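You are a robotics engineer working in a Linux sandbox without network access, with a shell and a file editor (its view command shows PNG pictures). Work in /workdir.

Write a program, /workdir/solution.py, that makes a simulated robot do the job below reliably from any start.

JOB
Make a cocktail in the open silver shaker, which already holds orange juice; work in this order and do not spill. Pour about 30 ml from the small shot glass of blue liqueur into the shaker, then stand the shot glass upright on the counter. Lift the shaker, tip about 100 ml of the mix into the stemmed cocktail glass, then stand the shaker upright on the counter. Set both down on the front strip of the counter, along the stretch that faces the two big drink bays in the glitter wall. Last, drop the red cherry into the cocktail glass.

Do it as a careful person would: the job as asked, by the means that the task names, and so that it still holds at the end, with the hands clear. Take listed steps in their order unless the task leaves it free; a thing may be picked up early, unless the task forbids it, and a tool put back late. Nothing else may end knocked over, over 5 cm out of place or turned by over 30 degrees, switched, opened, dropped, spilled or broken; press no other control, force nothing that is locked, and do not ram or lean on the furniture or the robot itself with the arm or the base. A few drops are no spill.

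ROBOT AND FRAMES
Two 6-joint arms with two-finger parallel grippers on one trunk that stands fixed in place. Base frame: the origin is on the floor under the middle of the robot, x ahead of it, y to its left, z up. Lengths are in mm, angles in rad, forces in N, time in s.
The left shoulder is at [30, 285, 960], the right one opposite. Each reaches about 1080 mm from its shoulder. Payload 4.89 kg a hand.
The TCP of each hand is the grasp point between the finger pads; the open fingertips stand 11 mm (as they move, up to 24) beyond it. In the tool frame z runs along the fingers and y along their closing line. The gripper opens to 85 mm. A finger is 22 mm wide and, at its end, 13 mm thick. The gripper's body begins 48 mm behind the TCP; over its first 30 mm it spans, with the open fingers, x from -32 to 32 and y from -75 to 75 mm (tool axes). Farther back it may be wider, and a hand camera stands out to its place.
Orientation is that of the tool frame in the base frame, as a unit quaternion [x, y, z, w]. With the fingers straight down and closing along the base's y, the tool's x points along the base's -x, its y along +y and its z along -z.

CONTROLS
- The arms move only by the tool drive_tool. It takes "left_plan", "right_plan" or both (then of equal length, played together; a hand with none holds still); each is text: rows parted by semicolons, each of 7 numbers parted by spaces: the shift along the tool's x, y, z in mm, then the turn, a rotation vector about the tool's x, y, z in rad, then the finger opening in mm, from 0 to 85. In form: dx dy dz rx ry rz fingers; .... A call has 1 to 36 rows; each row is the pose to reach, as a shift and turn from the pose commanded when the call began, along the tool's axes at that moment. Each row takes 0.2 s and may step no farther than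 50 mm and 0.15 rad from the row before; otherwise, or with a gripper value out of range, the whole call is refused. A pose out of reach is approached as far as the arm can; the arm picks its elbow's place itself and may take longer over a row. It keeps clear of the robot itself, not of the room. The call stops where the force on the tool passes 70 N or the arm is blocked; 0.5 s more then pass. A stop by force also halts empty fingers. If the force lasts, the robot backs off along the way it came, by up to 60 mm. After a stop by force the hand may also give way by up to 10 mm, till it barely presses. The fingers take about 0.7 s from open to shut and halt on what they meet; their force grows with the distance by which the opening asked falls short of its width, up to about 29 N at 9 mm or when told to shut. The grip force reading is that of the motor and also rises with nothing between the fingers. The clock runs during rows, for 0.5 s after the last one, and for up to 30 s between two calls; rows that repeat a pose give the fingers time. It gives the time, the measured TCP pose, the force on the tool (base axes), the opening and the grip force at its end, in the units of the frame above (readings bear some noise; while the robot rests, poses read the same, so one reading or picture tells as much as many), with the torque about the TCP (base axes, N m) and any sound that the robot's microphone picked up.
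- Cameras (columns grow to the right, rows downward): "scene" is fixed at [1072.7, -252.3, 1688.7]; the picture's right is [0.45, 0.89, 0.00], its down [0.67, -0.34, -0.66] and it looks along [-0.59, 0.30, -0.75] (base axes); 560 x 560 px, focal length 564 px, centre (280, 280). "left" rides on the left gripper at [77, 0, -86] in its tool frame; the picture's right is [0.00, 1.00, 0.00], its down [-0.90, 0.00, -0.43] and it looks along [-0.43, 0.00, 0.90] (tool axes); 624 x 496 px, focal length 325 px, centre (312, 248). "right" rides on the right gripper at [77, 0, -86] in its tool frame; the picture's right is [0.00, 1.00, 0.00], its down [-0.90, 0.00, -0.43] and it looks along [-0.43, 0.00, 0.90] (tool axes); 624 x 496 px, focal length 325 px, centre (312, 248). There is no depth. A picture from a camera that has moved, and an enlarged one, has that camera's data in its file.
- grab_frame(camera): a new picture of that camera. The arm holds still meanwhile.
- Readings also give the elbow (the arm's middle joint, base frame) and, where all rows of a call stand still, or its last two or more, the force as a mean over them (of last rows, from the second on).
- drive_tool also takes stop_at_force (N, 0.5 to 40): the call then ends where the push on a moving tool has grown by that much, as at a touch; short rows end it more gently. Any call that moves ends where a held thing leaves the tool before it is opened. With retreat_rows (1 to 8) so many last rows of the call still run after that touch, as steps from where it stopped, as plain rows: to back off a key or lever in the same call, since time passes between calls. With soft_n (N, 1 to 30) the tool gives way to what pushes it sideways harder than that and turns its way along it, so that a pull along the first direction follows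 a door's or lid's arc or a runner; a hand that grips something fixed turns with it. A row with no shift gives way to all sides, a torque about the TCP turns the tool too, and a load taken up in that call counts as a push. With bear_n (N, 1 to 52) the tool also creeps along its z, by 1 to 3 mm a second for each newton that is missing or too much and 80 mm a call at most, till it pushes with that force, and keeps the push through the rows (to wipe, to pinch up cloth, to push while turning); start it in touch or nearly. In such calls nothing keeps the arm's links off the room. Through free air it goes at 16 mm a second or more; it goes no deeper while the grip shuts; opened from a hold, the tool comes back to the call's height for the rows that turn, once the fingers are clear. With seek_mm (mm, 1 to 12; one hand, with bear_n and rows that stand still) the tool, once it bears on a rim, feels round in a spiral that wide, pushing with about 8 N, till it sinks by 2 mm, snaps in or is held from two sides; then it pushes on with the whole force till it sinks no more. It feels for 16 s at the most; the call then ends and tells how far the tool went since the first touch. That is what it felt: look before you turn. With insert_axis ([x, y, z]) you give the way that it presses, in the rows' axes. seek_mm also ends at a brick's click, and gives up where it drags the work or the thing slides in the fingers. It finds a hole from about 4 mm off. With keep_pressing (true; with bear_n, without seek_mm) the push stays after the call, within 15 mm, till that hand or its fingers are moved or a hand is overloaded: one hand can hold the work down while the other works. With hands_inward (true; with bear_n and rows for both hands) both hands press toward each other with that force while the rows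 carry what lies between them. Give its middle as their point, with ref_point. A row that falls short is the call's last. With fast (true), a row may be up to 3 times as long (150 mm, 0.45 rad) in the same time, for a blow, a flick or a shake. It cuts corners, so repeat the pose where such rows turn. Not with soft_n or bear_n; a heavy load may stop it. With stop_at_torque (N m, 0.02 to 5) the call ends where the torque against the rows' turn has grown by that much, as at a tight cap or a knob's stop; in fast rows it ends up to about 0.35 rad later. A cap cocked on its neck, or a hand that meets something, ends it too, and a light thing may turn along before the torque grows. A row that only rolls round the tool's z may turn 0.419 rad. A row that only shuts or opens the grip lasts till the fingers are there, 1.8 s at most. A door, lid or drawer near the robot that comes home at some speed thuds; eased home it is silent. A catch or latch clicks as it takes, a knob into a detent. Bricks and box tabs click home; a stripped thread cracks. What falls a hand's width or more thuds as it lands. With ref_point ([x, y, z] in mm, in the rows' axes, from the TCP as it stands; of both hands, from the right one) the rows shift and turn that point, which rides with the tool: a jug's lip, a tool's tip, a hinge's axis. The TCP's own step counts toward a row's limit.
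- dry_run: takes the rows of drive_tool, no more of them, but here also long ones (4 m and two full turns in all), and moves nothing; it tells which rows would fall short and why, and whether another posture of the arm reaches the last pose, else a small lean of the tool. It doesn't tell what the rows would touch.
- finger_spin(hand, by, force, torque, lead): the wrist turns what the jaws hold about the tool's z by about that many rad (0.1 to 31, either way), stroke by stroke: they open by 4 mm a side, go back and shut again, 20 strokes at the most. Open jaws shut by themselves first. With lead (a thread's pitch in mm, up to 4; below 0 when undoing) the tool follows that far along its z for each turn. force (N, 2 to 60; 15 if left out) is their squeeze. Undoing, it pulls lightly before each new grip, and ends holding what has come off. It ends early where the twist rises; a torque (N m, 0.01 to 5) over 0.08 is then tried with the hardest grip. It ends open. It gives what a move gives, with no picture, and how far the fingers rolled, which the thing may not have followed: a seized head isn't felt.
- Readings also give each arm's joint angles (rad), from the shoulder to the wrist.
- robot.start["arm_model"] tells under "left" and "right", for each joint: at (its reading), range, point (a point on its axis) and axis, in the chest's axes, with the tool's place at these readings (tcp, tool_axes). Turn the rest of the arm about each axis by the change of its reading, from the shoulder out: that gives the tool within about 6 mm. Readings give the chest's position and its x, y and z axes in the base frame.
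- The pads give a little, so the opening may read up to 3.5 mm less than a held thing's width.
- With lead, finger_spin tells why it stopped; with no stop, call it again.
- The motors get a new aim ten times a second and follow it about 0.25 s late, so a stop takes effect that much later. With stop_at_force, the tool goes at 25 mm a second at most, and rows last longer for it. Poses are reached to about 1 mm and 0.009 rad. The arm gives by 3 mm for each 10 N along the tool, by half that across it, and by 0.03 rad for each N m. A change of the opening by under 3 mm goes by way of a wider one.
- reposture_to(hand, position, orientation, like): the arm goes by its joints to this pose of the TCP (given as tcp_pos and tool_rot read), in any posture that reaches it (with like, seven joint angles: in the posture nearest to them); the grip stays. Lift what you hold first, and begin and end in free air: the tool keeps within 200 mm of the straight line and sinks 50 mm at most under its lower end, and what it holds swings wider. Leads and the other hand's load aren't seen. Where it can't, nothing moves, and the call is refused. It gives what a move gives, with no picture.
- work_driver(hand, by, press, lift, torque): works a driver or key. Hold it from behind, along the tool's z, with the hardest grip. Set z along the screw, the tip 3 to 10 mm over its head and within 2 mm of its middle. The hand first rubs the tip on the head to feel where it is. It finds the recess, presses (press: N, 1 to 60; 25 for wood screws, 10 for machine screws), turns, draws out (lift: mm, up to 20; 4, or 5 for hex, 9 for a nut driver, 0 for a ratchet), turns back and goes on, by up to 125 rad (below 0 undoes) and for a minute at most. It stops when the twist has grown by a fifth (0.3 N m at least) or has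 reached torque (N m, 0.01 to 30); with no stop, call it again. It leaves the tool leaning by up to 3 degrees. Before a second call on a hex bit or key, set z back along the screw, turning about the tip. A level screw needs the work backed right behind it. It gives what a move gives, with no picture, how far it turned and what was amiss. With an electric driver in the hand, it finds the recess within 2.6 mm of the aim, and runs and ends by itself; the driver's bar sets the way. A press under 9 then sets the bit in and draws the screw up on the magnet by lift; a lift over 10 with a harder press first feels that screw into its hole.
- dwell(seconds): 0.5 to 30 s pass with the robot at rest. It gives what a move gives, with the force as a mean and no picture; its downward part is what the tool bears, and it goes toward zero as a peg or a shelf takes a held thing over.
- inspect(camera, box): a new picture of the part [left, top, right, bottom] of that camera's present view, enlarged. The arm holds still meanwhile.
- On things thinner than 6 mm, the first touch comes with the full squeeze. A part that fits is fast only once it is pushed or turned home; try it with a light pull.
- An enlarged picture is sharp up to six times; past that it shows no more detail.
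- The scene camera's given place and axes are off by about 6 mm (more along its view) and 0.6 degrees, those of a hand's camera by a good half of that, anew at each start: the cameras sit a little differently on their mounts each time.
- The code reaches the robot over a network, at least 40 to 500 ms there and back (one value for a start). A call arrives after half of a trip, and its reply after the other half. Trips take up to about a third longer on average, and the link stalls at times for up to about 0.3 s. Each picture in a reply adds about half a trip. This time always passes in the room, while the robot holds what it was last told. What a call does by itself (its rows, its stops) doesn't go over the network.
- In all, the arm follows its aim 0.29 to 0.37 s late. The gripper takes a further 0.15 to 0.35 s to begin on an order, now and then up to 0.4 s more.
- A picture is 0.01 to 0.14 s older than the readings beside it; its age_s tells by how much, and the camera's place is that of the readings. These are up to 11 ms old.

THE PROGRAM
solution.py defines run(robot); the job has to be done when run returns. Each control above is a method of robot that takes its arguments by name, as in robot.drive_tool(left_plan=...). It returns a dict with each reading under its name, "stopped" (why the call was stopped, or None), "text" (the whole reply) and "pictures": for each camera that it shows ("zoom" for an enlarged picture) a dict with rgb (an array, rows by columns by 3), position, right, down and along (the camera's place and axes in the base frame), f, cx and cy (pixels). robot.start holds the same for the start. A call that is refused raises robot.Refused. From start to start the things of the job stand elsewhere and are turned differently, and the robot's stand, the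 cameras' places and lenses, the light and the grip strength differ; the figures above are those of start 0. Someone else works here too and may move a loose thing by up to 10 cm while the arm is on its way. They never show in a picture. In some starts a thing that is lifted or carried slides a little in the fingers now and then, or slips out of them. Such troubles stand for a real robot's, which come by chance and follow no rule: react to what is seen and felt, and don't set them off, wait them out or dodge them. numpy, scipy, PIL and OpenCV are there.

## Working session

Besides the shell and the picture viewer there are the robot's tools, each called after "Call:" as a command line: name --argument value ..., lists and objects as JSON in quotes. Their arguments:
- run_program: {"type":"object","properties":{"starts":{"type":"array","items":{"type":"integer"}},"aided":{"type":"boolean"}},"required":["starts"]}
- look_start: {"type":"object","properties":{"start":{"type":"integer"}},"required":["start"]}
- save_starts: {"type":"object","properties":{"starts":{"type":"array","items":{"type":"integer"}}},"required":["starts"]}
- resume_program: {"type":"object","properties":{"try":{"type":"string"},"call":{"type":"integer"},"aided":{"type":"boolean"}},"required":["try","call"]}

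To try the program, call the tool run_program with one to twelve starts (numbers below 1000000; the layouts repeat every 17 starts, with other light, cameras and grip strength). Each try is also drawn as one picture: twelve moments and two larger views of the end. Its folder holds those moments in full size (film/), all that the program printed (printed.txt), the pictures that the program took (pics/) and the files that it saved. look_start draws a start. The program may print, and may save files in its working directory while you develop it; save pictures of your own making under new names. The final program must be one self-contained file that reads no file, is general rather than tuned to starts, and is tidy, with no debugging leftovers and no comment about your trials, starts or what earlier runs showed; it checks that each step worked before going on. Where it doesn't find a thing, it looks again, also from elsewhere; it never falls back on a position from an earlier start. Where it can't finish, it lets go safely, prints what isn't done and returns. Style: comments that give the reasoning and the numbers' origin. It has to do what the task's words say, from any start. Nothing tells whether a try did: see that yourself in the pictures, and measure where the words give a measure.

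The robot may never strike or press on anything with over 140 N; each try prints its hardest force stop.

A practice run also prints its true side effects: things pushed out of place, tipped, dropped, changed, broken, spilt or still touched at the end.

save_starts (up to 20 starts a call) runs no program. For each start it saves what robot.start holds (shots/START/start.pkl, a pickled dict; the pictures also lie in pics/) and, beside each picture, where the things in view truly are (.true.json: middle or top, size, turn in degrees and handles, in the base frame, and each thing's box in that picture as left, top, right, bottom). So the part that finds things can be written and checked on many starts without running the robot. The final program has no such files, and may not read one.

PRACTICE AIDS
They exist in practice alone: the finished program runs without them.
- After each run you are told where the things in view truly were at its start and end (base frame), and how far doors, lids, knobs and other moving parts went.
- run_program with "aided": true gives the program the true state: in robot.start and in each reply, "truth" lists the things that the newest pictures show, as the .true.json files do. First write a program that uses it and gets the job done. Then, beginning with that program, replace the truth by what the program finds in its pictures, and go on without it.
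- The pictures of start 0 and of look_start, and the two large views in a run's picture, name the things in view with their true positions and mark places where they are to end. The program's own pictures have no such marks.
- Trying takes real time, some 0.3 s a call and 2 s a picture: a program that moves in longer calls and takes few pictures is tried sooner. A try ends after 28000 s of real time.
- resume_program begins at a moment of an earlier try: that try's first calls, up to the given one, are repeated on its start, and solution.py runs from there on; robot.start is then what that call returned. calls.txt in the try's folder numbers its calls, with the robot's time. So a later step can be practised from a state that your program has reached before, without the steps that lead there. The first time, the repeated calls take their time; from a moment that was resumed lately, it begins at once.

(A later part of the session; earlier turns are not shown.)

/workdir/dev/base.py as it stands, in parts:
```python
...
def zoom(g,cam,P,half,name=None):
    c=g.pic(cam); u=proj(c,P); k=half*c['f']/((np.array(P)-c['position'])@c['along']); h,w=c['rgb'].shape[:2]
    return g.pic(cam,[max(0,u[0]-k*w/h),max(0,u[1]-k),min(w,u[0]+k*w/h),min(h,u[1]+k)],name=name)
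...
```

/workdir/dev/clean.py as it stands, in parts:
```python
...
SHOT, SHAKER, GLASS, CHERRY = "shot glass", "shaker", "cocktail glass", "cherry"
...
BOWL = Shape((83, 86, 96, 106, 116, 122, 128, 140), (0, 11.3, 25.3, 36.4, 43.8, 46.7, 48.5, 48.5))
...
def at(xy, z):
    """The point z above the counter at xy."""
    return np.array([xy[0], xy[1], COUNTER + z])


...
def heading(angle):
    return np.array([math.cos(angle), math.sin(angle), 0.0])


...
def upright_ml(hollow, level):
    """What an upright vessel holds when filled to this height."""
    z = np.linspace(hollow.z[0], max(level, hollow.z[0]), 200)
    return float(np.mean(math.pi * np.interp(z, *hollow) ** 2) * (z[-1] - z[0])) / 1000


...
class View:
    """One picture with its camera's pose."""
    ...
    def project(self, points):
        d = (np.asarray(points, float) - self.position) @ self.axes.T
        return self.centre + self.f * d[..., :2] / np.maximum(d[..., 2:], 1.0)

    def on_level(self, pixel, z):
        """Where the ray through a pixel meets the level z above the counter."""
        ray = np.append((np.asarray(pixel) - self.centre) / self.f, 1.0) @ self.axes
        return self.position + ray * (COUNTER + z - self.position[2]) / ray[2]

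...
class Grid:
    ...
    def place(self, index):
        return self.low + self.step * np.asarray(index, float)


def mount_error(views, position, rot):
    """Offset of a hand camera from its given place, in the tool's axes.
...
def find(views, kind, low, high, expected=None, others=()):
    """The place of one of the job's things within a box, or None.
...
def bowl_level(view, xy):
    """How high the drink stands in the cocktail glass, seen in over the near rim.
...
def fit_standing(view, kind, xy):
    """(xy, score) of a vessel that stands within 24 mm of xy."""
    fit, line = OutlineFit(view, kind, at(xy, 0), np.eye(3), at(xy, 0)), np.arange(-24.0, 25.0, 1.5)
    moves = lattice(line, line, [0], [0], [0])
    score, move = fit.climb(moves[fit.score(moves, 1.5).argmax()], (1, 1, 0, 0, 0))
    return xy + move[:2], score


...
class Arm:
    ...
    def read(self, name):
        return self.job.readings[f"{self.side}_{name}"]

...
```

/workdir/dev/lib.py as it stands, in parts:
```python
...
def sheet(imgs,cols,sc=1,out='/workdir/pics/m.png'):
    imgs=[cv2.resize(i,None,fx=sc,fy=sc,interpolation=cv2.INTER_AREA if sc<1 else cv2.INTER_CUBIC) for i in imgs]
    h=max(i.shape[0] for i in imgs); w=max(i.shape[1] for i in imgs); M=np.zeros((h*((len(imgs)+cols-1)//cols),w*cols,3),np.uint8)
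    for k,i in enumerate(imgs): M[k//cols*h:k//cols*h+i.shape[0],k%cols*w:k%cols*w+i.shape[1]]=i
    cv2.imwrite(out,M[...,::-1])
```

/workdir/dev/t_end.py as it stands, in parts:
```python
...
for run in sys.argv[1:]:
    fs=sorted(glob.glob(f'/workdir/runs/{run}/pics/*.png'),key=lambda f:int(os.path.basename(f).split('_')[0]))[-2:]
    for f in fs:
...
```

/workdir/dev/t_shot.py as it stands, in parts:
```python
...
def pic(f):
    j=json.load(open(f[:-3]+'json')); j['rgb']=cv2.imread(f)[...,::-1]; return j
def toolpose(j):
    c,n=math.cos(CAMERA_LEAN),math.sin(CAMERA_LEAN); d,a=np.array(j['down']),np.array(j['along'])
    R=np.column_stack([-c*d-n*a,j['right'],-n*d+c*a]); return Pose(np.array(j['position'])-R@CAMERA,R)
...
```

View /workdir/pics/m.png

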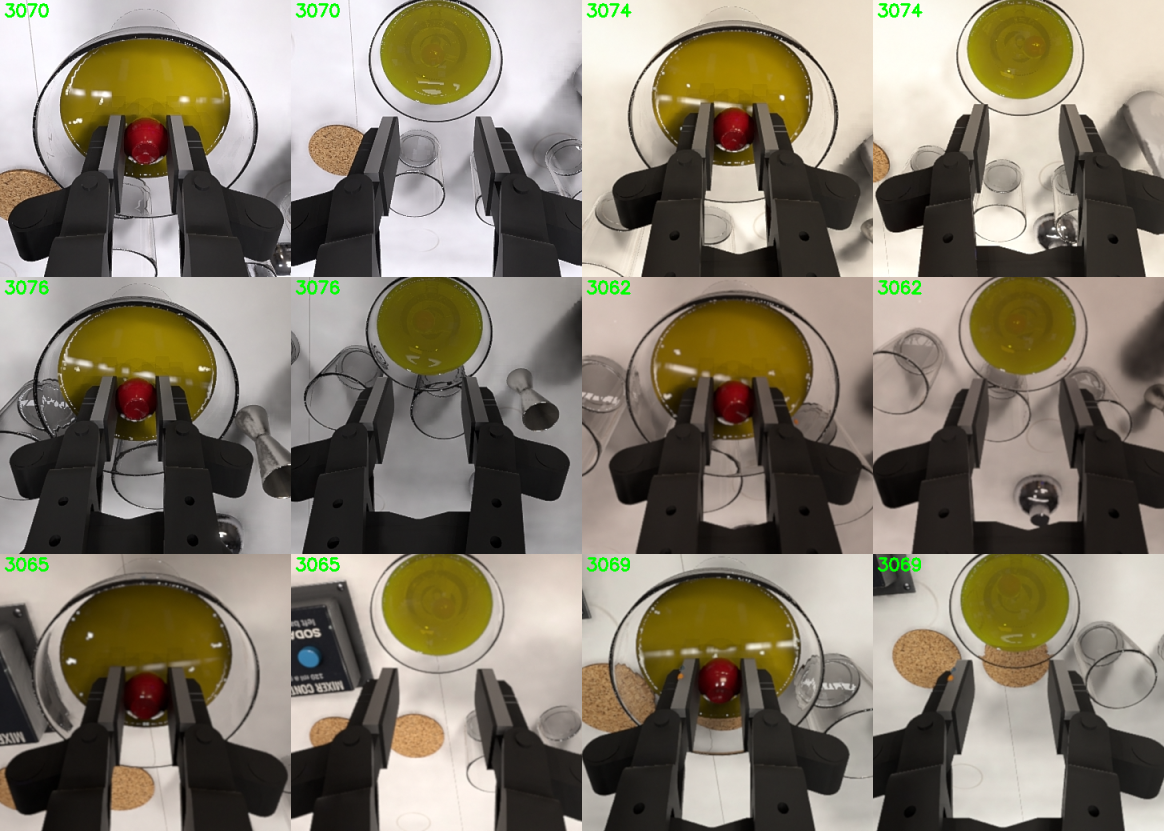

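```bash
cd /workdir && cat dev/t_ml.py; echo ----; cat dev/t_y.py; echo ----; cat dev/t_z.py; echo ---; ls -t dev | head; ls runs/025_start3069 runs/025_start3069/film; ls runs/025_start3069/pics | grep png | tr '\n' ' '
```

```text
"""Independent check of amounts in whole runs: full shot standing, leftover held and standing, drink from above."""
exec(open('/workdir/dev/t_shot.py').read().rsplit("if __name__",1)[0])
def true_xy(n,name):
    for f in glob.glob(f'/workdir/shots/{n%17}/**/*.true.json',recursive=True):
        t=json.load(open(f)); t=t if isinstance(t,list) else t.get('things',t)
        for o in t:
            if o['name']==name: return np.array(o['centre'][:2])
def one(run):
    n=int(run.split('start')[1]); g=true_xy(n,'cocktail glass')
    fs=sorted(glob.glob(run+'/pics/*.png'),key=lambda f:int(os.path.basename(f).split('_')[0]))
    P=[(f,pic(f)) for f in fs if 'scene' not in f and 'zoom' not in f]; M={}
    for side in('left.png','right.png'):
        sv=[j for f,j in P if f.endswith(side)][:4 if side=='left.png' else 3]; M[side]=mount_error([View(j) for j in sv[::-1]],*toolpose(sv[-1]))
    V=lambda f,j:View(j,toolpose(j).R@M[f.split('_')[-1]])
    left=drink=-1
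    k=next((k for k,(f,j) in enumerate(P) if k>12 and toolpose(j).R[2,0]>.5),None)
    if k:
        v=V(*P[k-1]); p,R=toolpose(P[k-1][1]); xy,s=fit_standing(v,SHOT,(p+75*R[:,2])[:2]); z=shot_level(v,at(xy,0),np.eye(3)); left=upright_ml(HOLLOW[SHOT],z) if z else -1
        v=V(*P[-3]); p,R=toolpose(P[-3][1]); xy=find([v],GLASS,p[:2]-80,p[:2]+80,p[:2])
        if xy is not None:
            z=np.arange(100.,138,.25); fan=np.array([heading(a) for a in np.radians(np.arange(0,360,6))]); pts=at(xy,0)+z[:,None,None]*UP+np.interp(z,*BOWL)[:,None,None]*fan
            r,gg,b=np.moveaxis(v.sample(v.rgb,pts),-1,0); y=(np.minimum(r,gg)-b)/(np.maximum(r,gg)+15)>.4; ok=y[:8].all(0)&~y[-8:].any(0)
            lev=100+.25*y[:,ok].sum(0); A=np.column_stack([np.ones(ok.sum()),fan[ok,:2]]); drink=upright_ml(BOWL,np.linalg.lstsq(A,lev,rcond=None)[0][0])
    said=[w for w in open(run+'/printed.txt').read().split('Poured')[-1].split() if w.isdigit()]
    return f"{run[23:]}: {40-left:.0f}({said[0]}) {drink:.0f}({said[1]})"
if __name__=='__main__':
    cv2.setNumThreads(1)
    with Pool(2) as Q: print(' | '.join(Q.map(one,sorted(sum((glob.glob('/workdir/runs/'+a) for a in sys.argv[1:]),[])),1)))
----
import sys; a=sys.argv[1:]
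src=open('/workdir/dev/sim.py').read().split("if __name__")[0]; exec(src)
old=Bar.route; seen=[0]
def route(s,setup,start,goal,rival):
    r=old(s,setup,start,goal,rival)
    if r is None and seen[0]<3:
        seen[0]+=1
        print('NOROUTE',setup.side,setup.flipped,setup.opening,setup.load and setup.load.kind,start.p,start.R[:,2],start.R[:,0],'->',goal.p,goal.R[:,2],goal.R[:,0],'room',[round(s.room(setup,[p],(),rival),1) for p in(start,goal)],[round(s.room(setup,[p]),1) for p in(start,goal)],{k[:5]:v for k,v in s.things.items()},file=sys.stderr)
        for up in (30,60,120,200): print('   up',up,[round(s.room(setup,[shifted(p,up*UP)],(),rival),1) for p in(start,goal)],file=sys.stderr)
    return r
Bar.route=route
og=Bar.best_grasp
def bg(s,k,r):
    g=og(s,k,r); print('grasp',k,g and (g.setup.side,g.way[2].p,g.way[2].R[:,2],g.way[2].R[:,1],round(s.grasp_merit(g,r[g.setup.side]),1)),file=sys.stderr) if k==CHERRY and seen[0]<3 else 0; return g
Bar.best_grasp=bg
print(trial(int(a[0]),int(a[1]))[1][:200])
----
exec(open('dev/lib.py').read())
run=sys.argv[1]
g=None
for f in sorted(glob.glob(f'runs/{run}/v*.pkl')):
    d=L(f); side=d['side']
    if not d['loads'][side] or d['loads'][side][0]!=SHAKER or 'look_closely' in d['who']: continue
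    a=armof(d); 
    if g is None: g=a.load
    p,rot=a.measured; v=a.view_of(d['pic']); out=[]
    for load in (a.load,g):
        fit=fit_held(v,SHAKER,p+rot@load.offset,rot@load.rot,p,False)
        if fit:
            s=Load(SHAKER,rot.T@(fit[0]-p),rot.T@fit[1])
            out.append((g.rot.T@(s.offset-g.offset),np.degrees(Rotation.from_matrix(g.rot.T@s.rot).as_rotvec())))
    print(f[-7:-4],a.read('gripper_width'),'load',g.rot.T@(a.load.offset-g.offset),np.degrees(Rotation.from_matrix(g.rot.T@a.load.rot).as_rotvec()),'| tilt',round(math.degrees(math.acos((rot@g.rot)[2,2])),1),out)
---
clean.py
solution_024.py
p2_see.py
t_ml.py
p4_job.py
t_lv.py
t_hl.py
t_set.py
t_st.py
t_f.py
runs/025_start3069:
calls.txt
film
film.png
pics
printed.txt
solution.py

runs/025_start3069/film:
00_0s.png
01_19s.png
02_45s.png
03_62s.png
04_88s.png
05_105s.png
06_130s.png
07_149s.png
08_177s.png
09_201s.png
10_247s.png
11_271s.png
000_left.png 000_right.png 000_scene.png 002_left.png 003_right.png 006_left.png 007_right.png 009_left.png 010_right.png 014_left.png 017_left.png 019_left.png 023_left.png 024_left.png 027_left.png 030_left.png 037_left.png 040_left.png 046_left.png 052_right.png 054_right.png 059_right.png 062_zoom.png 069_right.png 073_right.png 074_zoom.png 077_right.png 078_zoom.png 080_right.png 081_zoom.png 084_right.png 085_zoom.png 087_right.png 088_zoom.png 091_right.png 092_zoom.png 094_right.png 095_zoom.png 098_right.png 099_zoom.png 101_right.png 102_zoom.png 106_zoom.png 111_right.png 117_right.png 122_right.png 124_right.png 126_right.png 129_right.png 131_right.png 134_right.png 137_right.png 
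```

View /workdir/runs/025_start3069/film.png

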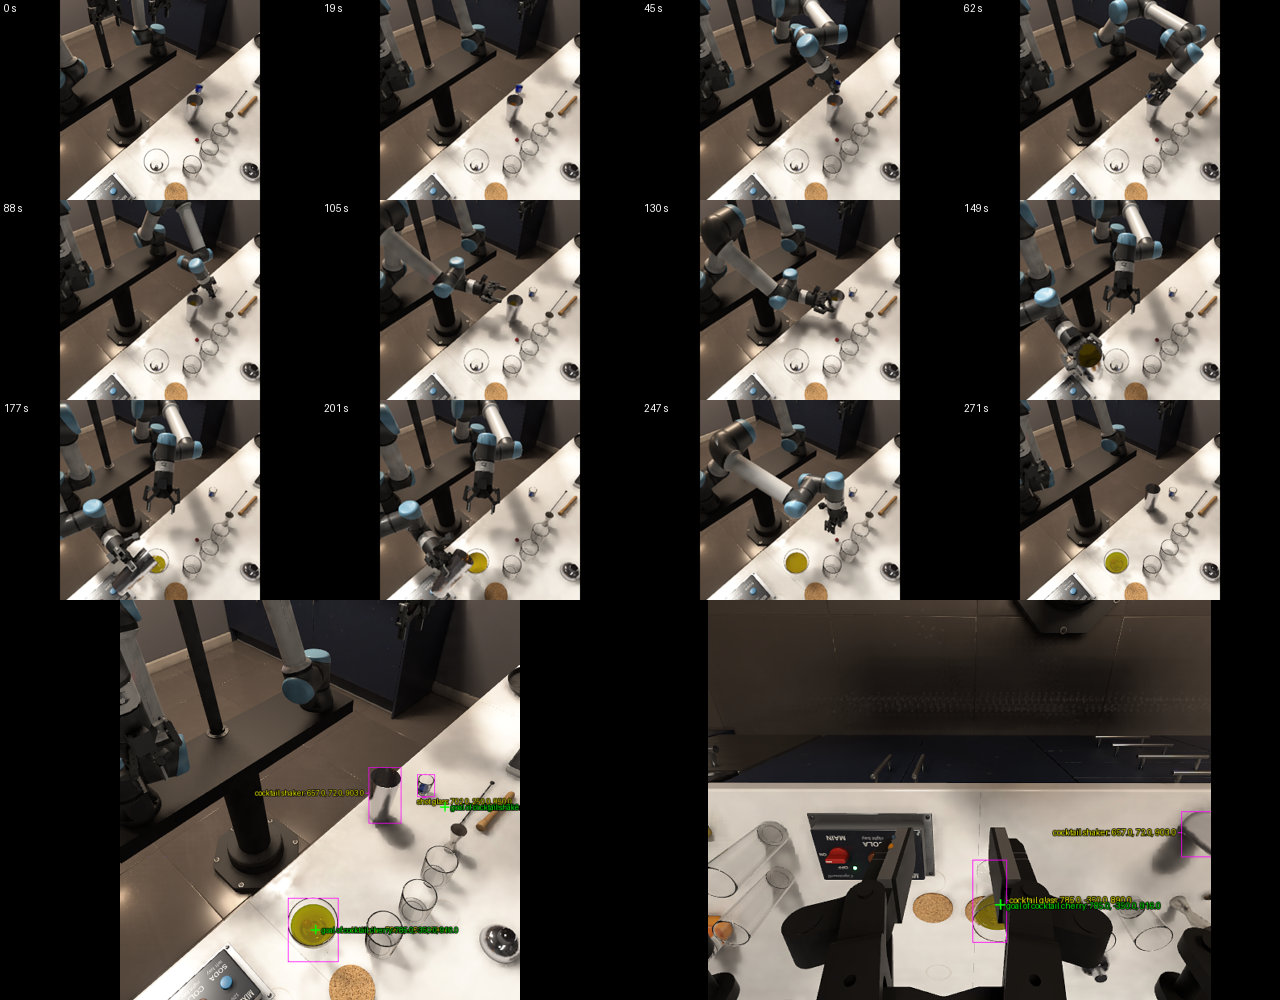

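```bash
cd /workdir && cat > dev/t_side.py <<'EOF'
"""Side view of the drink at the last reading, with rings at 85 / 100 / 115 ml (red / green / blue)."""
exec(open('/workdir/dev/t_shot.py').read().rsplit("if __name__",1)[0])
imgs=[]
zs=np.arange(100,139,.1); ml=[upright_ml(BOWL,z) for z in zs]
for run in sys.argv[1:]:
    fs=sorted(glob.glob(f'/workdir/runs/{run}/pics/*zoom.png'),key=lambda f:int(os.path.basename(f).split('_')[0]))
    j=pic(fs[-1]); v=View(j); h,w=v.grey.shape
    c=v.on_level((w/2,h/2),130)[:2]; xy=find([v],GLASS,c-100,c+100,c); z=bowl_level(v,xy)
    im=np.ascontiguousarray(np.clip(j['rgb'],0,255).astype(np.uint8)); s=2; im=cv2.resize(im,None,fx=s,fy=s,interpolation=cv2.INTER_CUBIC)
    for m,col in((85,(255,0,0)),(100,(0,255,0)),(115,(0,0,255))):
        zz=np.interp(m,ml,zs)
        for a in np.radians(np.arange(0,360,9)):
            u=v.project(at(xy,zz)+np.interp(zz,*BOWL)*heading(a))*s; cv2.circle(im,tuple(int(round(t)) for t in u),1,col,-1)
    u=v.project(at(xy,122))*s; k=int(v.f*s*62/np.linalg.norm(at(xy,122)-v.position)); u=u.astype(int)
    im=cv2.resize(im[max(u[1]-int(.8*k),0):u[1]+int(.8*k),max(u[0]-k,0):u[0]+k],(580,464))
    cv2.putText(im,f'{run[9:]} {upright_ml(BOWL,z):.0f}',(5,20),0,.7,(0,255,0),2); imgs.append(im)
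sheet(imgs,2,1)
EOF
OMP_NUM_THREADS=1 python3 dev/t_side.py 025_start3069 025_start3076 025_start3070 025_start3063 && python3 - <<'EOF'
import cv2,numpy as np
ims=[]
for n in (3060,3061,3065):
    im=cv2.imread(f'/workdir/runs/025_start{n}/film.png'); ims.append(im[600:1000,100:540])
cv2.imwrite('/workdir/pics/ends.png',np.hstack(ims))
EOF
```

```text
(no output)
```

View /workdir/pics/m.png

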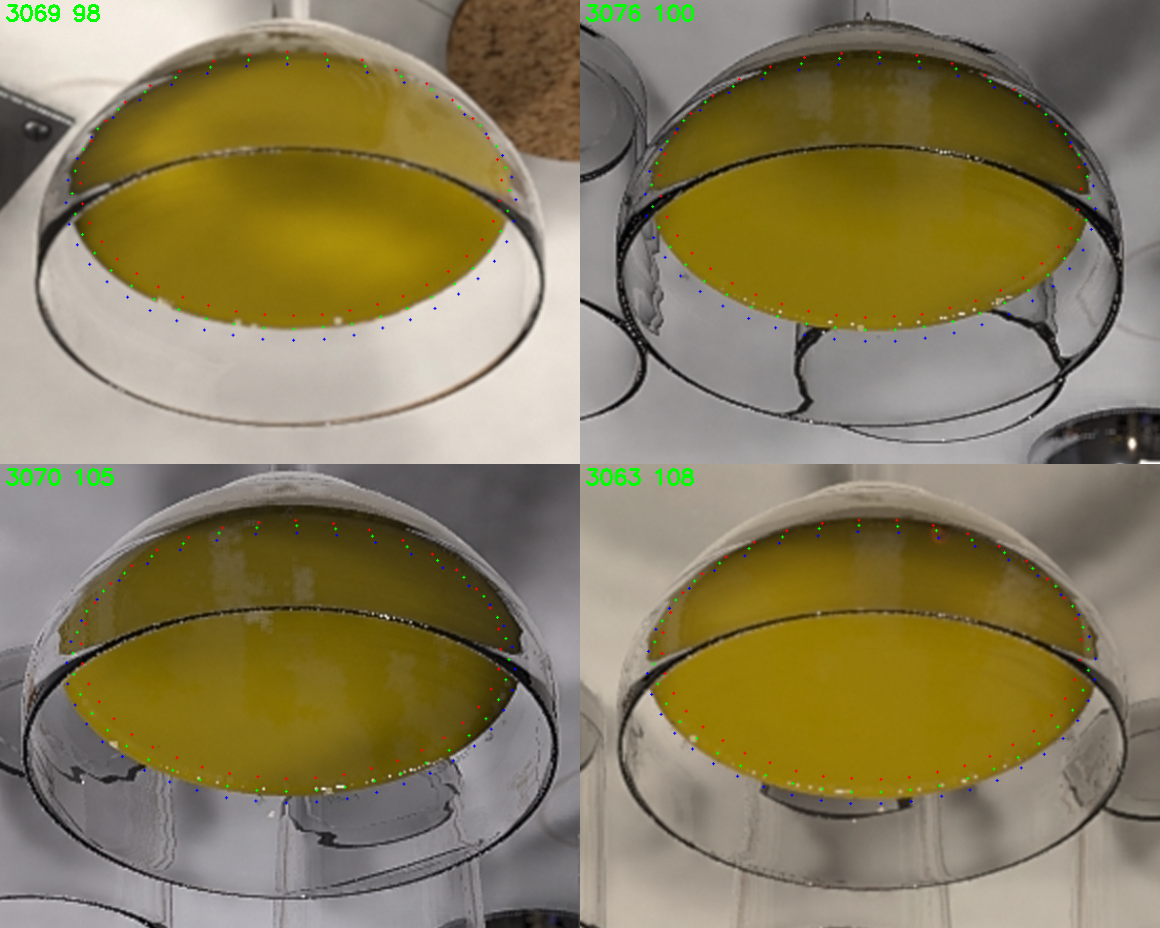

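View /workdir/pics/ends.png

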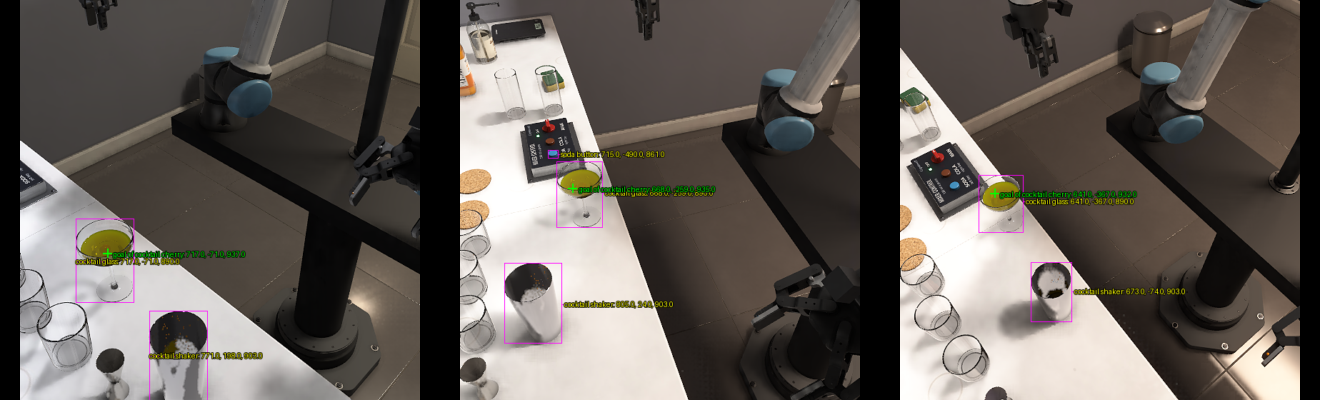

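```bash
cd /workdir && cat > dev/t_stood.py <<'EOF'
"""The hand camera's look at the shot glass after it was set down, with its measured place."""
exec(open('/workdir/dev/t_shot.py').read().rsplit("if __name__",1)[0])
imgs=[]
for run in sys.argv[1:]:
    fs=sorted(glob.glob(f'/workdir/runs/{run}/pics/*.png'),key=lambda f:int(os.path.basename(f).split('_')[0]))
    P=[(f,pic(f)) for f in fs if 'scene' not in f and 'zoom' not in f]
    k=next(k for k,(f,j) in enumerate(P) if k>12 and toolpose(j).R[2,0]>.5)
    j=P[k-1][1]; v=View(j); p,R=toolpose(j); xy,s=fit_standing(v,SHOT,(p+75*R[:,2])[:2])
    im=np.ascontiguousarray(np.clip(j['rgb'],0,255).astype(np.uint8))[::-1,::-1].copy()
    cv2.putText(im,f'{run[9:]} at {xy[0]:.0f},{xy[1]:.0f} fit {s:.2f}',(5,25),0,.8,(0,255,0),2); imgs.append(im)
sheet(imgs,3,.65)
EOF
OMP_NUM_THREADS=1 python3 dev/t_stood.py 025_start3060 025_start3061 025_start3065 && echo ok
```

```text
ok
```

View /workdir/pics/m.png

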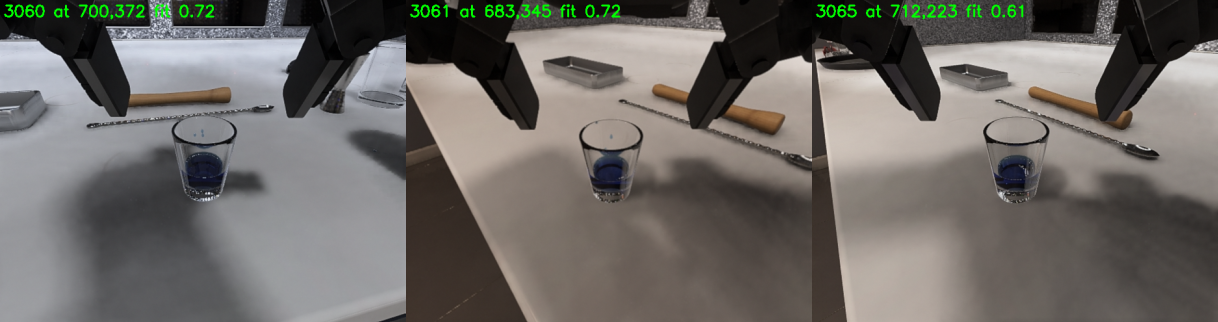

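Call:
run_program --starts '[3064,3066,3068,3071,3075,4081,4085,4088,4090,4093,4095,4096]'

```text
start 3064: the program ran to its end; ended at 242 s after 104 calls; force stops 0; side effects: none; picture: runs/026_start3064/film.png
truly, at the start (base frame, mm): shot glass middle [792.0, 314.0, 850.0], turned 24.0 degrees; cocktail shaker middle [645.0, 182.0, 903.0], turned 156.0 degrees; bar counter front top [780.0, 350.0, 820.0], turned -90.0 degrees; cocktail glass middle [617.0, -43.0, 890.0], turned 87.0 degrees; cocktail cherry middle [620.0, -217.0, 829.0], turned -89.0 degrees
truly, at the end (base frame, mm): shot glass middle [725.0, 401.0, 850.0], turned 27.0 degrees; cocktail shaker middle [765.0, 250.0, 903.0], turned 163.0 degrees; bar counter front top [780.0, 350.0, 820.0], turned -90.0 degrees; cocktail glass middle [617.0, -43.0, 890.0], turned 87.0 degrees; soda button middle [715.0, -440.0, 861.0], slid to -0.0 (shut 0.0, open 4.0); cola button middle [715.0, -499.0, 861.0], slid to -0.0 (shut 0.0, open 4.0)
truly, parts that move: soda button slides from 0 (shut) to 4 (open) mm: -0 at the start, -0 to -0 on the way, -0 at the end; cola button slides from 0 (shut) to 4 (open) mm: -0 at the start, -0 to -0 on the way, -0 at the end; mixer main switch turns from 0 (shut) to 90 (open) degrees: 90 at the start, 90 to 90 on the way, 90 at the end; top tool unit drawer slides from 0 (shut) to 475 (open) mm: 0 at the start, 0 to 0 on the way, 0 at the end; second tool unit drawer slides from 0 (shut) to 475 (open) mm: 0 at the start, 0 to 0 on the way, 0 at the end; left stock cupboard door turns from 0 (shut) to 108 (open) degrees: 0 at the start, 0 to 0 on the way, 0 at the end
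Poured 30 ml of liqueur and 102 ml of the mix.

start 3066: the program ran to its end; ended at 236 s after 101 calls; force stops 0; side effects: none; picture: runs/026_start3066/film.png
truly, at the start (base frame, mm): shot glass middle [748.0, 269.0, 850.0], turned -143.0 degrees; cocktail shaker middle [632.0, 91.0, 903.0], turned 37.0 degrees; bar counter front top [780.0, 300.0, 820.0], turned -90.0 degrees; cocktail glass middle [717.0, -143.0, 890.0], turned -14.0 degrees; cocktail cherry middle [785.0, -297.0, 829.0], turned -12.0 degrees
truly, at the end (base frame, mm): shot glass middle [737.0, 300.0, 850.0], turned -144.0 degrees; cocktail shaker middle [775.0, 149.0, 903.0], turned 45.0 degrees; bar counter front top [780.0, 300.0, 820.0], turned -90.0 degrees; cocktail glass middle [717.0, -143.0, 890.0], turned -14.0 degrees; cocktail cherry middle [717.0, -147.0, 922.0], turned 11.0 degrees; soda button middle [715.0, -490.0, 861.0], slid to -0.0 (shut 0.0, open 4.0)
truly, parts that move: soda button slides from 0 (shut) to 4 (open) mm: -0 at the start, -0 to -0 on the way, -0 at the end; cola button slides from 0 (shut) to 4 (open) mm: -0 at the start, -0 to -0 on the way, -0 at the end; top tool unit drawer slides from 0 (shut) to 475 (open) mm: 0 at the start, 0 to 0 on the way, 0 at the end; second tool unit drawer slides from 0 (shut) to 475 (open) mm: 0 at the start, 0 to 0 on the way, 0 at the end
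Poured 30 ml of liqueur and 98 ml of the mix.

start 3068: the program ran to its end; ended at 232 s after 101 calls; force stops 0; side effects: none; picture: runs/026_start3068/film.png
truly, at the start (base frame, mm): shot glass middle [709.0, 222.0, 850.0], turned -99.0 degrees; cocktail shaker middle [820.0, 102.0, 903.0], turned 76.0 degrees; bar counter front top [830.0, 350.0, 820.0], turned -90.0 degrees; cocktail glass middle [694.0, -197.0, 890.0], turned 144.0 degrees; cocktail cherry middle [917.0, -262.0, 829.0], turned 92.0 degrees
truly, at the end (base frame, mm): shot glass middle [758.0, 325.0, 850.0], turned -31.0 degrees; cocktail shaker middle [818.0, -1.0, 903.0], turned 55.0 degrees; bar counter front top [830.0, 350.0, 820.0], turned -90.0 degrees; cocktail glass middle [694.0, -197.0, 890.0], turned 144.0 degrees; cocktail cherry middle [688.0, -201.0, 922.0], turned 88.0 degrees
truly, parts that move: soda button slides from 0 (shut) to 4 (open) mm: -0 at the start, -0 to -0 on the way, -0 at the end; cola button slides from 0 (shut) to 4 (open) mm: -0 at the start, -0 to -0 on the way, -0 at the end; top tool unit drawer slides from 0 (shut) to 475 (open) mm: 0 at the start, 0 to 0 on the way, 0 at the end; second tool unit drawer slides from 0 (shut) to 475 (open) mm: 0 at the start, 0 to 0 on the way, 0 at the end; mixer main switch turns from 0 (shut) to 90 (open) degrees: 90 at the start, 90 to 90 on the way, 90 at the end
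Poured 30 ml of liqueur and 102 ml of the mix.

start 3071: the program ran to its end; ended at 266 s after 114 calls; force stops 0; side effects: none; picture: runs/026_start3071/film.png
truly, at the start (base frame, mm): shot glass middle [760.0, 505.0, 850.0], turned -110.0 degrees; cocktail shaker middle [819.0, 67.0, 903.0], turned 176.0 degrees; bar counter front top [830.0, 250.0, 820.0], turned -90.0 degrees; cocktail glass middle [717.0, -66.0, 890.0], turned 131.0 degrees; cocktail cherry middle [850.0, -312.0, 829.0], turned 145.0 degrees
truly, at the end (base frame, mm): shot glass middle [720.0, 275.0, 850.0], turned -68.0 degrees; cocktail shaker middle [782.0, 151.0, 903.0], turned 172.0 degrees; bar counter front top [830.0, 250.0, 820.0], turned -90.0 degrees; cocktail glass middle [717.0, -66.0, 890.0], turned 131.0 degrees
truly, parts that move: top tool unit drawer slides from 0 (shut) to 475 (open) mm: 0 at the start, 0 to 0 on the way, 0 at the end
Poured 30 ml of liqueur and 103 ml of the mix.

start 3075: the program ran to its end; ended at 279 s after 105 calls; force stops 0; side effects: none; picture: runs/026_start3075/film.png
truly, at the start (base frame, mm): shot glass middle [713.0, 245.0, 850.0], turned -96.0 degrees; cocktail shaker middle [749.0, 330.0, 903.0], turned 173.0 degrees; bar counter front top [780.0, 300.0, 820.0], turned -90.0 degrees; cocktail glass middle [632.0, -206.0, 890.0], turned -111.0 degrees; cocktail cherry middle [777.0, -413.0, 829.0], turned -65.0 degrees
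truly, at the end (base frame, mm): shot glass middle [734.0, 102.0, 850.0], turned -85.0 degrees; cocktail shaker middle [691.0, 0.0, 903.0], turned 151.0 degrees; bar counter front top [780.0, 300.0, 820.0], turned -90.0 degrees; cocktail glass middle [632.0, -206.0, 890.0], turned -111.0 degrees; soda button middle [715.0, -490.0, 861.0], slid to -0.0 (shut 0.0, open 4.0)
truly, parts that move: cola button slides from 0 (shut) to 4 (open) mm: -0 at the start, -0 to -0 on the way, -0 at the end; soda button slides from 0 (shut) to 4 (open) mm: -0 at the start, -0 to -0 on the way, -0 at the end; top tool unit drawer slides from 0 (shut) to 475 (open) mm: 0 at the start, 0 to 0 on the way, 0 at the end; second tool unit drawer slides from 0 (shut) to 475 (open) mm: 0 at the start, 0 to 0 on the way, 0 at the end; mixer main switch turns from 0 (shut) to 90 (open) degrees: 90 at the start, 90 to 90 on the way, 90 at the end
Poured 28 ml of liqueur and 100 ml of the mix.

start 4081: the program ran to its end; ended at 242 s after 106 calls; force stops 0; side effects: none; picture: runs/026_start4081/film.png
truly, at the start (base frame, mm): shot glass middle [663.0, 138.0, 850.0], turned 85.0 degrees; cocktail shaker middle [748.0, 130.0, 903.0], turned -173.0 degrees; bar counter front top [780.0, 300.0, 820.0], turned -90.0 degrees; cocktail glass middle [668.0, -259.0, 890.0], turned -45.0 degrees; cocktail cherry middle [634.0, -125.0, 829.0], turned -2.0 degrees
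truly, at the end (base frame, mm): cocktail shaker middle [804.0, 25.0, 903.0], turned 161.0 degrees; cocktail glass middle [668.0, -259.0, 890.0], turned -45.0 degrees; soda button middle [715.0, -490.0, 861.0], slid to -0.0 (shut 0.0, open 4.0)
truly, parts that move: soda button slides from 0 (shut) to 4 (open) mm: -0 at the start, -0 to -0 on the way, -0 at the end; cola button slides from 0 (shut) to 4 (open) mm: -0 at the start, -0 to -0 on the way, -0 at the end; top tool unit drawer slides from 0 (shut) to 475 (open) mm: 0 at the start, 0 to 0 on the way, 0 at the end; second tool unit drawer slides from 0 (shut) to 475 (open) mm: 0 at the start, 0 to 0 on the way, 0 at the end; left stock cupboard door turns from 0 (shut) to 108 (open) degrees: 0 at the start, 0 to 0 on the way, 0 at the end; mixer main switch turns from 0 (shut) to 90 (open) degrees: 90 at the start, 90 to 90 on the way, 90 at the end
Poured 32 ml of liqueur and 103 ml of the mix.

start 4085: the program ran to its end; ended at 268 s after 100 calls; force stops 0; side effects: none; picture: runs/026_start4085/film.png
truly, at the start (base frame, mm): shot glass middle [640.0, 118.0, 850.0], turned -176.0 degrees; cocktail shaker middle [712.0, -18.0, 903.0], turned 75.0 degrees; bar counter front top [780.0, 250.0, 820.0], turned -90.0 degrees; cocktail glass middle [641.0, -367.0, 890.0], turned 51.0 degrees; cocktail cherry middle [771.0, -285.0, 829.0], turned -31.0 degrees
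truly, at the end (base frame, mm): shot glass middle [714.0, 227.0, 850.0], turned -105.0 degrees; cocktail shaker middle [676.0, -78.0, 903.0], turned 57.0 degrees; bar counter front top [780.0, 250.0, 820.0], turned -90.0 degrees; cocktail glass middle [641.0, -367.0, 890.0], turned 51.0 degrees
truly, parts that move: soda button slides from 0 (shut) to 4 (open) mm: -0 at the start, -0 to -0 on the way, -0 at the end; top tool unit drawer slides from 0 (shut) to 475 (open) mm: 0 at the start, 0 to 0 on the way, 0 at the end; second tool unit drawer slides from 0 (shut) to 475 (open) mm: 0 at the start, 0 to 0 on the way, 0 at the end; cola button slides from 0 (shut) to 4 (open) mm: -0 at the start, -0 to -0 on the way, -0 at the end; mixer main switch turns from 0 (shut) to 90 (open) degrees: 90 at the start, 90 to 90 on the way, 90 at the end; left stock cupboard door turns from 0 (shut) to 108 (open) degrees: 0 at the start, 0 to 0 on the way, 0 at the end
Poured 30 ml of liqueur and 95 ml of the mix.

start 4088: the program ran to its end; ended at 233 s after 101 calls; force stops 0; side effects: none; picture: runs/026_start4088/film.png
truly, at the start (base frame, mm): shot glass middle [709.0, 222.0, 850.0], turned -99.0 degrees; cocktail shaker middle [820.0, 102.0, 903.0], turned 76.0 degrees; bar counter front top [830.0, 350.0, 820.0], turned -90.0 degrees; cocktail glass middle [694.0, -197.0, 890.0], turned 145.0 degrees; cocktail cherry middle [917.0, -262.0, 829.0], turned 92.0 degrees
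truly, at the end (base frame, mm): shot glass middle [760.0, 328.0, 850.0], turned -32.0 degrees; cocktail shaker middle [819.0, 0.0, 903.0], turned 53.0 degrees; bar counter front top [830.0, 350.0, 820.0], turned -90.0 degrees; cocktail glass middle [694.0, -197.0, 890.0], turned 145.0 degrees; cocktail cherry middle [681.0, -200.0, 923.0], turned 118.0 degrees
truly, parts that move: soda button slides from 0 (shut) to 4 (open) mm: -0 at the start, -0 to -0 on the way, -0 at the end; cola button slides from 0 (shut) to 4 (open) mm: -0 at the start, -0 to -0 on the way, -0 at the end; top tool unit drawer slides from 0 (shut) to 475 (open) mm: 0 at the start, 0 to 0 on the way, 0 at the end; second tool unit drawer slides from 0 (shut) to 475 (open) mm: 0 at the start, 0 to 0 on the way, 0 at the end; mixer main switch turns from 0 (shut) to 90 (open) degrees: 90 at the start, 90 to 90 on the way, 90 at the end
Poured 28 ml of liqueur and 95 ml of the mix.

start 4090: the program ran to its end; ended at 287 s after 127 calls; force stops 0; side effects: none; picture: runs/026_start4090/film.png
truly, at the start (base frame, mm): shot glass middle [805.0, 190.0, 850.0], turned 104.0 degrees; cocktail shaker middle [887.0, 3.0, 903.0], turned -156.0 degrees; bar counter front top [830.0, 300.0, 820.0], turned -90.0 degrees; cocktail glass middle [827.0, -227.0, 890.0], turned -16.0 degrees; cocktail cherry middle [799.0, -365.0, 829.0], turned -96.0 degrees
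truly, at the end (base frame, mm): shot glass middle [821.0, 226.0, 850.0], turned 129.0 degrees; cocktail shaker middle [881.0, -1.0, 903.0], turned -152.0 degrees; bar counter front top [830.0, 300.0, 820.0], turned -90.0 degrees; cocktail glass middle [827.0, -227.0, 890.0], turned -16.0 degrees
truly, parts that move: soda button slides from 0 (shut) to 4 (open) mm: -0 at the start, -0 to -0 on the way, -0 at the end; top tool unit drawer slides from 0 (shut) to 475 (open) mm: 0 at the start, 0 to 0 on the way, 0 at the end; second tool unit drawer slides from 0 (shut) to 475 (open) mm: 0 at the start, 0 to 0 on the way, 0 at the end
Setback: the shot glass slid in the fingers.
Setback: the shaker slid in the fingers.
Poured 28 ml of liqueur and 94 ml of the mix.

start 4093: the program ran to its end; ended at 263 s after 107 calls; force stops 0; side effects: none; picture: runs/026_start4093/film.png
truly, at the start (base frame, mm): shot glass middle [693.0, 286.0, 850.0], turned 151.0 degrees; cocktail shaker middle [629.0, 123.0, 903.0], turned 30.0 degrees; bar counter front top [780.0, 350.0, 820.0], turned -90.0 degrees; cocktail glass middle [624.0, -51.0, 890.0], turned -95.0 degrees; cocktail cherry middle [711.0, -81.0, 829.0], turned -44.0 degrees
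truly, at the end (base frame, mm): shot glass middle [676.0, 350.0, 850.0], turned 153.0 degrees; cocktail shaker middle [776.0, 176.0, 903.0], turned 37.0 degrees; bar counter front top [780.0, 350.0, 820.0], turned -90.0 degrees; cocktail glass middle [624.0, -51.0, 890.0], turned -95.0 degrees; cocktail cherry middle [631.0, -45.0, 923.0], turned -60.0 degrees; soda button middle [715.0, -440.0, 861.0], slid to -0.0 (shut 0.0, open 4.0); cola button middle [715.0, -499.0, 861.0], slid to -0.0 (shut 0.0, open 4.0)
truly, parts that move: soda button slides from 0 (shut) to 4 (open) mm: -0 at the start, -0 to -0 on the way, -0 at the end; cola button slides from 0 (shut) to 4 (open) mm: -0 at the start, -0 to -0 on the way, -0 at the end; mixer main switch turns from 0 (shut) to 90 (open) degrees: 90 at the start, 90 to 90 on the way, 90 at the end; top tool unit drawer slides from 0 (shut) to 475 (open) mm: 0 at the start, 0 to 0 on the way, 0 at the end; second tool unit drawer slides from 0 (shut) to 475 (open) mm: 0 at the start, 0 to 0 on the way, 0 at the end
Poured 29 ml of liqueur and 102 ml of the mix.

start 4095: the program ran to its end; ended at 262 s after 98 calls; force stops 0; side effects: none; picture: runs/026_start4095/film.png
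truly, at the start (base frame, mm): shot glass middle [713.0, 245.0, 850.0], turned -96.0 degrees; cocktail shaker middle [749.0, 330.0, 903.0], turned 173.0 degrees; bar counter front top [780.0, 300.0, 820.0], turned -90.0 degrees; cocktail glass middle [632.0, -206.0, 890.0], turned -111.0 degrees; cocktail cherry middle [777.0, -413.0, 829.0], turned -65.0 degrees
truly, at the end (base frame, mm): shot glass middle [728.0, 100.0, 850.0], turned -88.0 degrees; cocktail shaker middle [687.0, 0.0, 903.0], turned 156.0 degrees; bar counter front top [780.0, 300.0, 820.0], turned -90.0 degrees; cocktail glass middle [632.0, -206.0, 890.0], turned -111.0 degrees; soda button middle [715.0, -490.0, 861.0], slid to -0.0 (shut 0.0, open 4.0)
truly, parts that move: soda button slides from 0 (shut) to 4 (open) mm: -0 at the start, -0 to -0 on the way, -0 at the end; cola button slides from 0 (shut) to 4 (open) mm: -0 at the start, -0 to -0 on the way, -0 at the end; top tool unit drawer slides from 0 (shut) to 475 (open) mm: 0 at the start, 0 to 0 on the way, 0 at the end; second tool unit drawer slides from 0 (shut) to 475 (open) mm: 0 at the start, 0 to 0 on the way, 0 at the end; third tool unit drawer slides from 0 (shut) to 475 (open) mm: 0 at the start, 0 to 0 on the way, 0 at the end; mixer main switch turns from 0 (shut) to 90 (open) degrees: 90 at the start, 90 to 90 on the way, 90 at the end; left stock cupboard door turns from 0 (shut) to 108 (open) degrees: 0 at the start, 0 to 0 on the way, 0 at the end
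Poured 32 ml of liqueur and 126 ml of the mix.

start 4096: the program ran to its end; ended at 310 s after 117 calls; force stops 0; side effects: none; picture: runs/026_start4096/film.png
truly, at the start (base frame, mm): shot glass middle [792.0, 227.0, 850.0], turned 69.0 degrees; cocktail shaker middle [702.0, -5.0, 903.0], turned 100.0 degrees; bar counter front top [780.0, 350.0, 820.0], turned -90.0 degrees; cocktail glass middle [788.0, -129.0, 890.0], turned -5.0 degrees; cocktail cherry middle [641.0, -361.0, 829.0], turned -73.0 degrees
truly, at the end (base frame, mm): shot glass middle [692.0, 225.0, 850.0], turned 126.0 degrees; cocktail shaker middle [731.0, 100.0, 903.0], turned 111.0 degrees; bar counter front top [780.0, 350.0, 820.0], turned -90.0 degrees; cocktail glass middle [788.0, -129.0, 890.0], turned -5.0 degrees; soda button middle [715.0, -440.0, 861.0], slid to -0.0 (shut 0.0, open 4.0); cola button middle [715.0, -499.0, 861.0], slid to -0.0 (shut 0.0, open 4.0)
truly, parts that move: soda button slides from 0 (shut) to 4 (open) mm: -0 at the start, -0 to -0 on the way, -0 at the end; cola button slides from 0 (shut) to 4 (open) mm: -0 at the start, -0 to -0 on the way, -0 at the end; mixer main switch turns from 0 (shut) to 90 (open) degrees: 90 at the start, 90 to 90 on the way, 90 at the end; top tool unit drawer slides from 0 (shut) to 475 (open) mm: 0 at the start, 0 to 0 on the way, 0 at the end; second tool unit drawer slides from 0 (shut) to 475 (open) mm: 0 at the start, 0 to 0 on the way, 0 at the end
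Setback: the pour had to be broken off.
Poured 29 ml of liqueur and 92 ml of the mix.
```

```bash
cd /workdir && OMP_NUM_THREADS=1 python3 dev/t_ml.py '026_*' 2>&1 | tail -3; ls runs/026_start4095/pics | grep png | tr '\n' ' '; echo; sed -n 50,85p runs/026_start4095/calls.txt | cut -c1-200; cat dev/lib.py | head -60; sed -n 1,30p dev/t_shot.py
```

```text
3064: 30(30) 101(102) | 3066: 31(30) 98(98) | 3068: 31(30) 96(102) | 3071: 31(30) 106(103) | 3075: 28(28) 99(100) | 4081: 31(32) 103(103) | 4085: 36(30) 91(95) | 4088: 28(28) 93(95) | 4090: 27(28) 76(94) | 4093: 30(29) 103(102) | 4095: 41(32) 121(126) | 4096: 29(29) 81(92)
000_left.png 000_right.png 000_scene.png 002_left.png 003_right.png 006_left.png 007_right.png 009_left.png 010_right.png 014_left.png 017_left.png 019_left.png 023_left.png 024_left.png 028_left.png 031_left.png 038_left.png 041_left.png 047_left.png 053_left.png 055_left.png 060_left.png 063_zoom.png 067_left.png 070_left.png 071_zoom.png 073_left.png 074_zoom.png 077_left.png 078_zoom.png 081_left.png 082_zoom.png 084_left.png 085_zoom.png 088_left.png 089_zoom.png 093_zoom.png 097_left.png 103_left.png 107_right.png 109_right.png 111_right.png 114_right.png 117_right.png 119_right.png 122_right.png 
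50 146.6 s drive_tool
51 146.9 s grab_frame
52 153.5 s drive_tool
53 153.9 s grab_frame
54 156.0 s inspect
55 158.9 s drive_tool
56 159.2 s grab_frame
57 161.8 s inspect
58 164.4 s drive_tool
59 164.8 s grab_frame
60 166.8 s inspect
61 171.3 s drive_tool
62 171.7 s grab_frame
63 174.5 s inspect
64 179.3 s drive_tool
65 179.6 s grab_frame
66 182.0 s inspect
67 186.9 s drive_tool
68 187.2 s grab_frame
69 189.7 s inspect
70 193.9 s drive_tool
71 198.1 s drive_tool
72 198.4 s inspect
73 201.6 s drive_tool
74 205.0 s drive_tool
75 205.3 s grab_frame
76 208.9 s drive_tool
77 214.3 s drive_tool
78 216.7 s drive_tool
79 220.1 s drive_tool
80 220.4 s grab_frame
81 224.8 s drive_tool
82 229.7 s drive_tool
83 230.0 s grab_frame
84 232.1 s drive_tool
85 232.4 s grab_frame
import sys,glob,pickle,time,json,os
exec(open('/workdir/dev/p1_head.py').read()+open('/workdir/dev/p2_see.py').read()+open('/workdir/dev/p3_plan.py').read()+open('/workdir/dev/p4_job.py').read())
np.set_printoptions(precision=1,suppress=True,linewidth=170)
L=lambda f:pickle.load(open(f,'rb'))
NAMES = {SHOT: "shot glass", SHAKER: "cocktail shaker", GLASS: "cocktail glass", CHERRY: "cocktail cherry"}
def armof(d,side=None):
    side=side or d['side']
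    j=type('J',(),{})(); j.readings=d['read']; a=Arm(j,side); a.mount=d['mounts'][side]; a.load=d['loads'][side] and Load(*d['loads'][side]); return a
def tru(d,k): return next((t for t in d['truth'] or [] if t['name']==NAMES[k]),None)
def draw(view,pts,col=(0,255,0),img=None):
    img=np.clip(view.rgb,0,255).astype(np.uint8) if img is None else img
    for u in view.project(pts): cv2.circle(img,(int(u[0]),int(u[1])),1,col,-1)
    return img
def sheet(imgs,cols,sc=1,out='/workdir/pics/m.png'):
    imgs=[cv2.resize(i,None,fx=sc,fy=sc,interpolation=cv2.INTER_AREA if sc<1 else cv2.INTER_CUBIC) for i in imgs]
    h=max(i.shape[0] for i in imgs); w=max(i.shape[1] for i in imgs); M=np.zeros((h*((len(imgs)+cols-1)//cols),w*cols,3),np.uint8)
    for k,i in enumerate(imgs): M[k//cols*h:k//cols*h+i.shape[0],k%cols*w:k%cols*w+i.shape[1]]=i
    cv2.imwrite(out,M[...,::-1])
"""Collect the upright held shot glass pictures of clean runs, with a fitted pose."""
exec(open('/workdir/dev/lib.py').read())
from multiprocessing import Pool
def pic(f):
    j=json.load(open(f[:-3]+'json')); j['rgb']=cv2.imread(f)[...,::-1]; return j
def toolpose(j):
    c,n=math.cos(CAMERA_LEAN),math.sin(CAMERA_LEAN); d,a=np.array(j['down']),np.array(j['along'])
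    R=np.column_stack([-c*d-n*a,j['right'],-n*d+c*a]); return Pose(np.array(j['position'])-R@CAMERA,R)
def one(run):
    fs=sorted(glob.glob(run+'/pics/*.png'),key=lambda f:int(os.path.basename(f).split('_')[0]))
    out=[]; P=[(f,pic(f)) for f in fs[3:34]]
    for side in('left','right'):
        S=[(f,j) for f,j in P if f.endswith(side+'.png')]
        held=[]
        for k,(f,j) in enumerate(S[3:]):
            p,R=toolpose(j); pitch=math.degrees(math.asin(-R[2,2]))
            if R[2,0]<0 and 40<pitch<82 and p[2]>880 and (np.asarray(j['rgb'])[400:440,200:215].mean()<70) and blueness(j['rgb'][240:300,290:335].astype(float)).max()>.3: held.append((f,j,p,R))
        if len(held)<4: continue
        V=[View(j) for f,j in S[:3]]; m=mount_error(V,*toolpose(S[0][1]))
        for f,j,p,R in held:
            v=View(j,R@m); az=math.atan2(R[1,2],R[0,2]); rot=turn(az*UP); foot=p-33*UP
            fit=fit_held(v,SHOT,foot,rot,p+23*UP,False)
            if fit: out.append((f,m,*fit))
    return out
if __name__=='__main__':
    cv2.setNumThreads(1)
    runs=sorted(sum((glob.glob('/workdir/runs/'+a) for a in sys.argv[1:]),[]))
    with Pool(2) as Q: res=Q.map(one,runs,1)
    old=L('/tmp/shots.pkl') if os.path.exists('/tmp/shots.pkl') else {}
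    old.update(zip(runs,res)); pickle.dump(old,open('/tmp/shots.pkl','wb'))
```

```bash
cd /workdir && cat > dev/t_pour.py <<'EOF'
"""The pour of a clean run, look by look: the hand's tilt, the held fit, the level read."""
exec(open('/workdir/dev/t_shot.py').read().rsplit("if __name__",1)[0])
def one(run,show=True):
    fs=sorted(glob.glob(f'/workdir/runs/{run}/pics/*.png'),key=lambda f:int(os.path.basename(f).split('_')[0]))
    P=[(f,pic(f)) for f in fs if 'scene' not in f]; M={}
    for side in('left.png','right.png'):
        sv=[j for f,j in P if f.endswith(side)][:4 if side=='left.png' else 3]; M[side]=mount_error([View(j) for j in sv[::-1]],*toolpose(sv[-1]))
    Z=[k for k,(f,j) in enumerate(P) if 'zoom' in f]; imgs=[]; xy=None
    for k in range(Z[0],Z[-1]+1):
        f,j=P[k]; name=os.path.basename(f)
        if 'zoom' in f:
            v=View(j); h,w=v.grey.shape; c=v.on_level((w/2,h/2),130)[:2] if xy is None else xy
            q=find([v],GLASS,c-130,c+130,c); xy=q if xy is None else xy
            z=q is not None and bowl_level(v,q); txt=f'{name[:3]} {upright_ml(BOWL,z) if z else 0:.0f}ml'; print('   ',name,q,z,txt)
        else:
            p,R=toolpose(j); t=math.degrees(math.acos(R[2,0])); txt=f'{name[:3]} {t:.1f}'; print(name,p,'hand tilt',round(t,2),'pitch',round(math.degrees(math.asin(-R[2,2])),1))
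        im=cv2.resize(np.ascontiguousarray(j['rgb']),(312,248),interpolation=cv2.INTER_AREA); cv2.putText(im,txt,(5,20),0,.6,(0,255,0),2); imgs.append(im)
    if show: sheet(imgs,4,1)
if __name__=='__main__':
    for r in sys.argv[1:]: print(r); one(r)
EOF
OMP_NUM_THREADS=1 python3 dev/t_pour.py 026_start4096 026_start4095
```

```text
026_start4096
    062_zoom.png [ 789.3 -127.3] None 062 0mlTraceback (most recent call last):
  File "/workdir/dev/t_pour.py", line 20, in <module>
    for r in sys.argv[1:]: print(r); one(r)
                                     ~~~^^^
  File "/workdir/dev/t_pour.py", line 16, in one
    p,R=toolpose(j); t=math.degrees(math.acos(R[2,0])); txt=f'{name[:3]} {t:.1f}'; print(name,p,'hand tilt',round(t,2),'pitch',round(math.degrees(math.asin(-R[2,2])),1))
                                    ~~~~~~~~~^^^^^^^^
ValueError: math domain error
```

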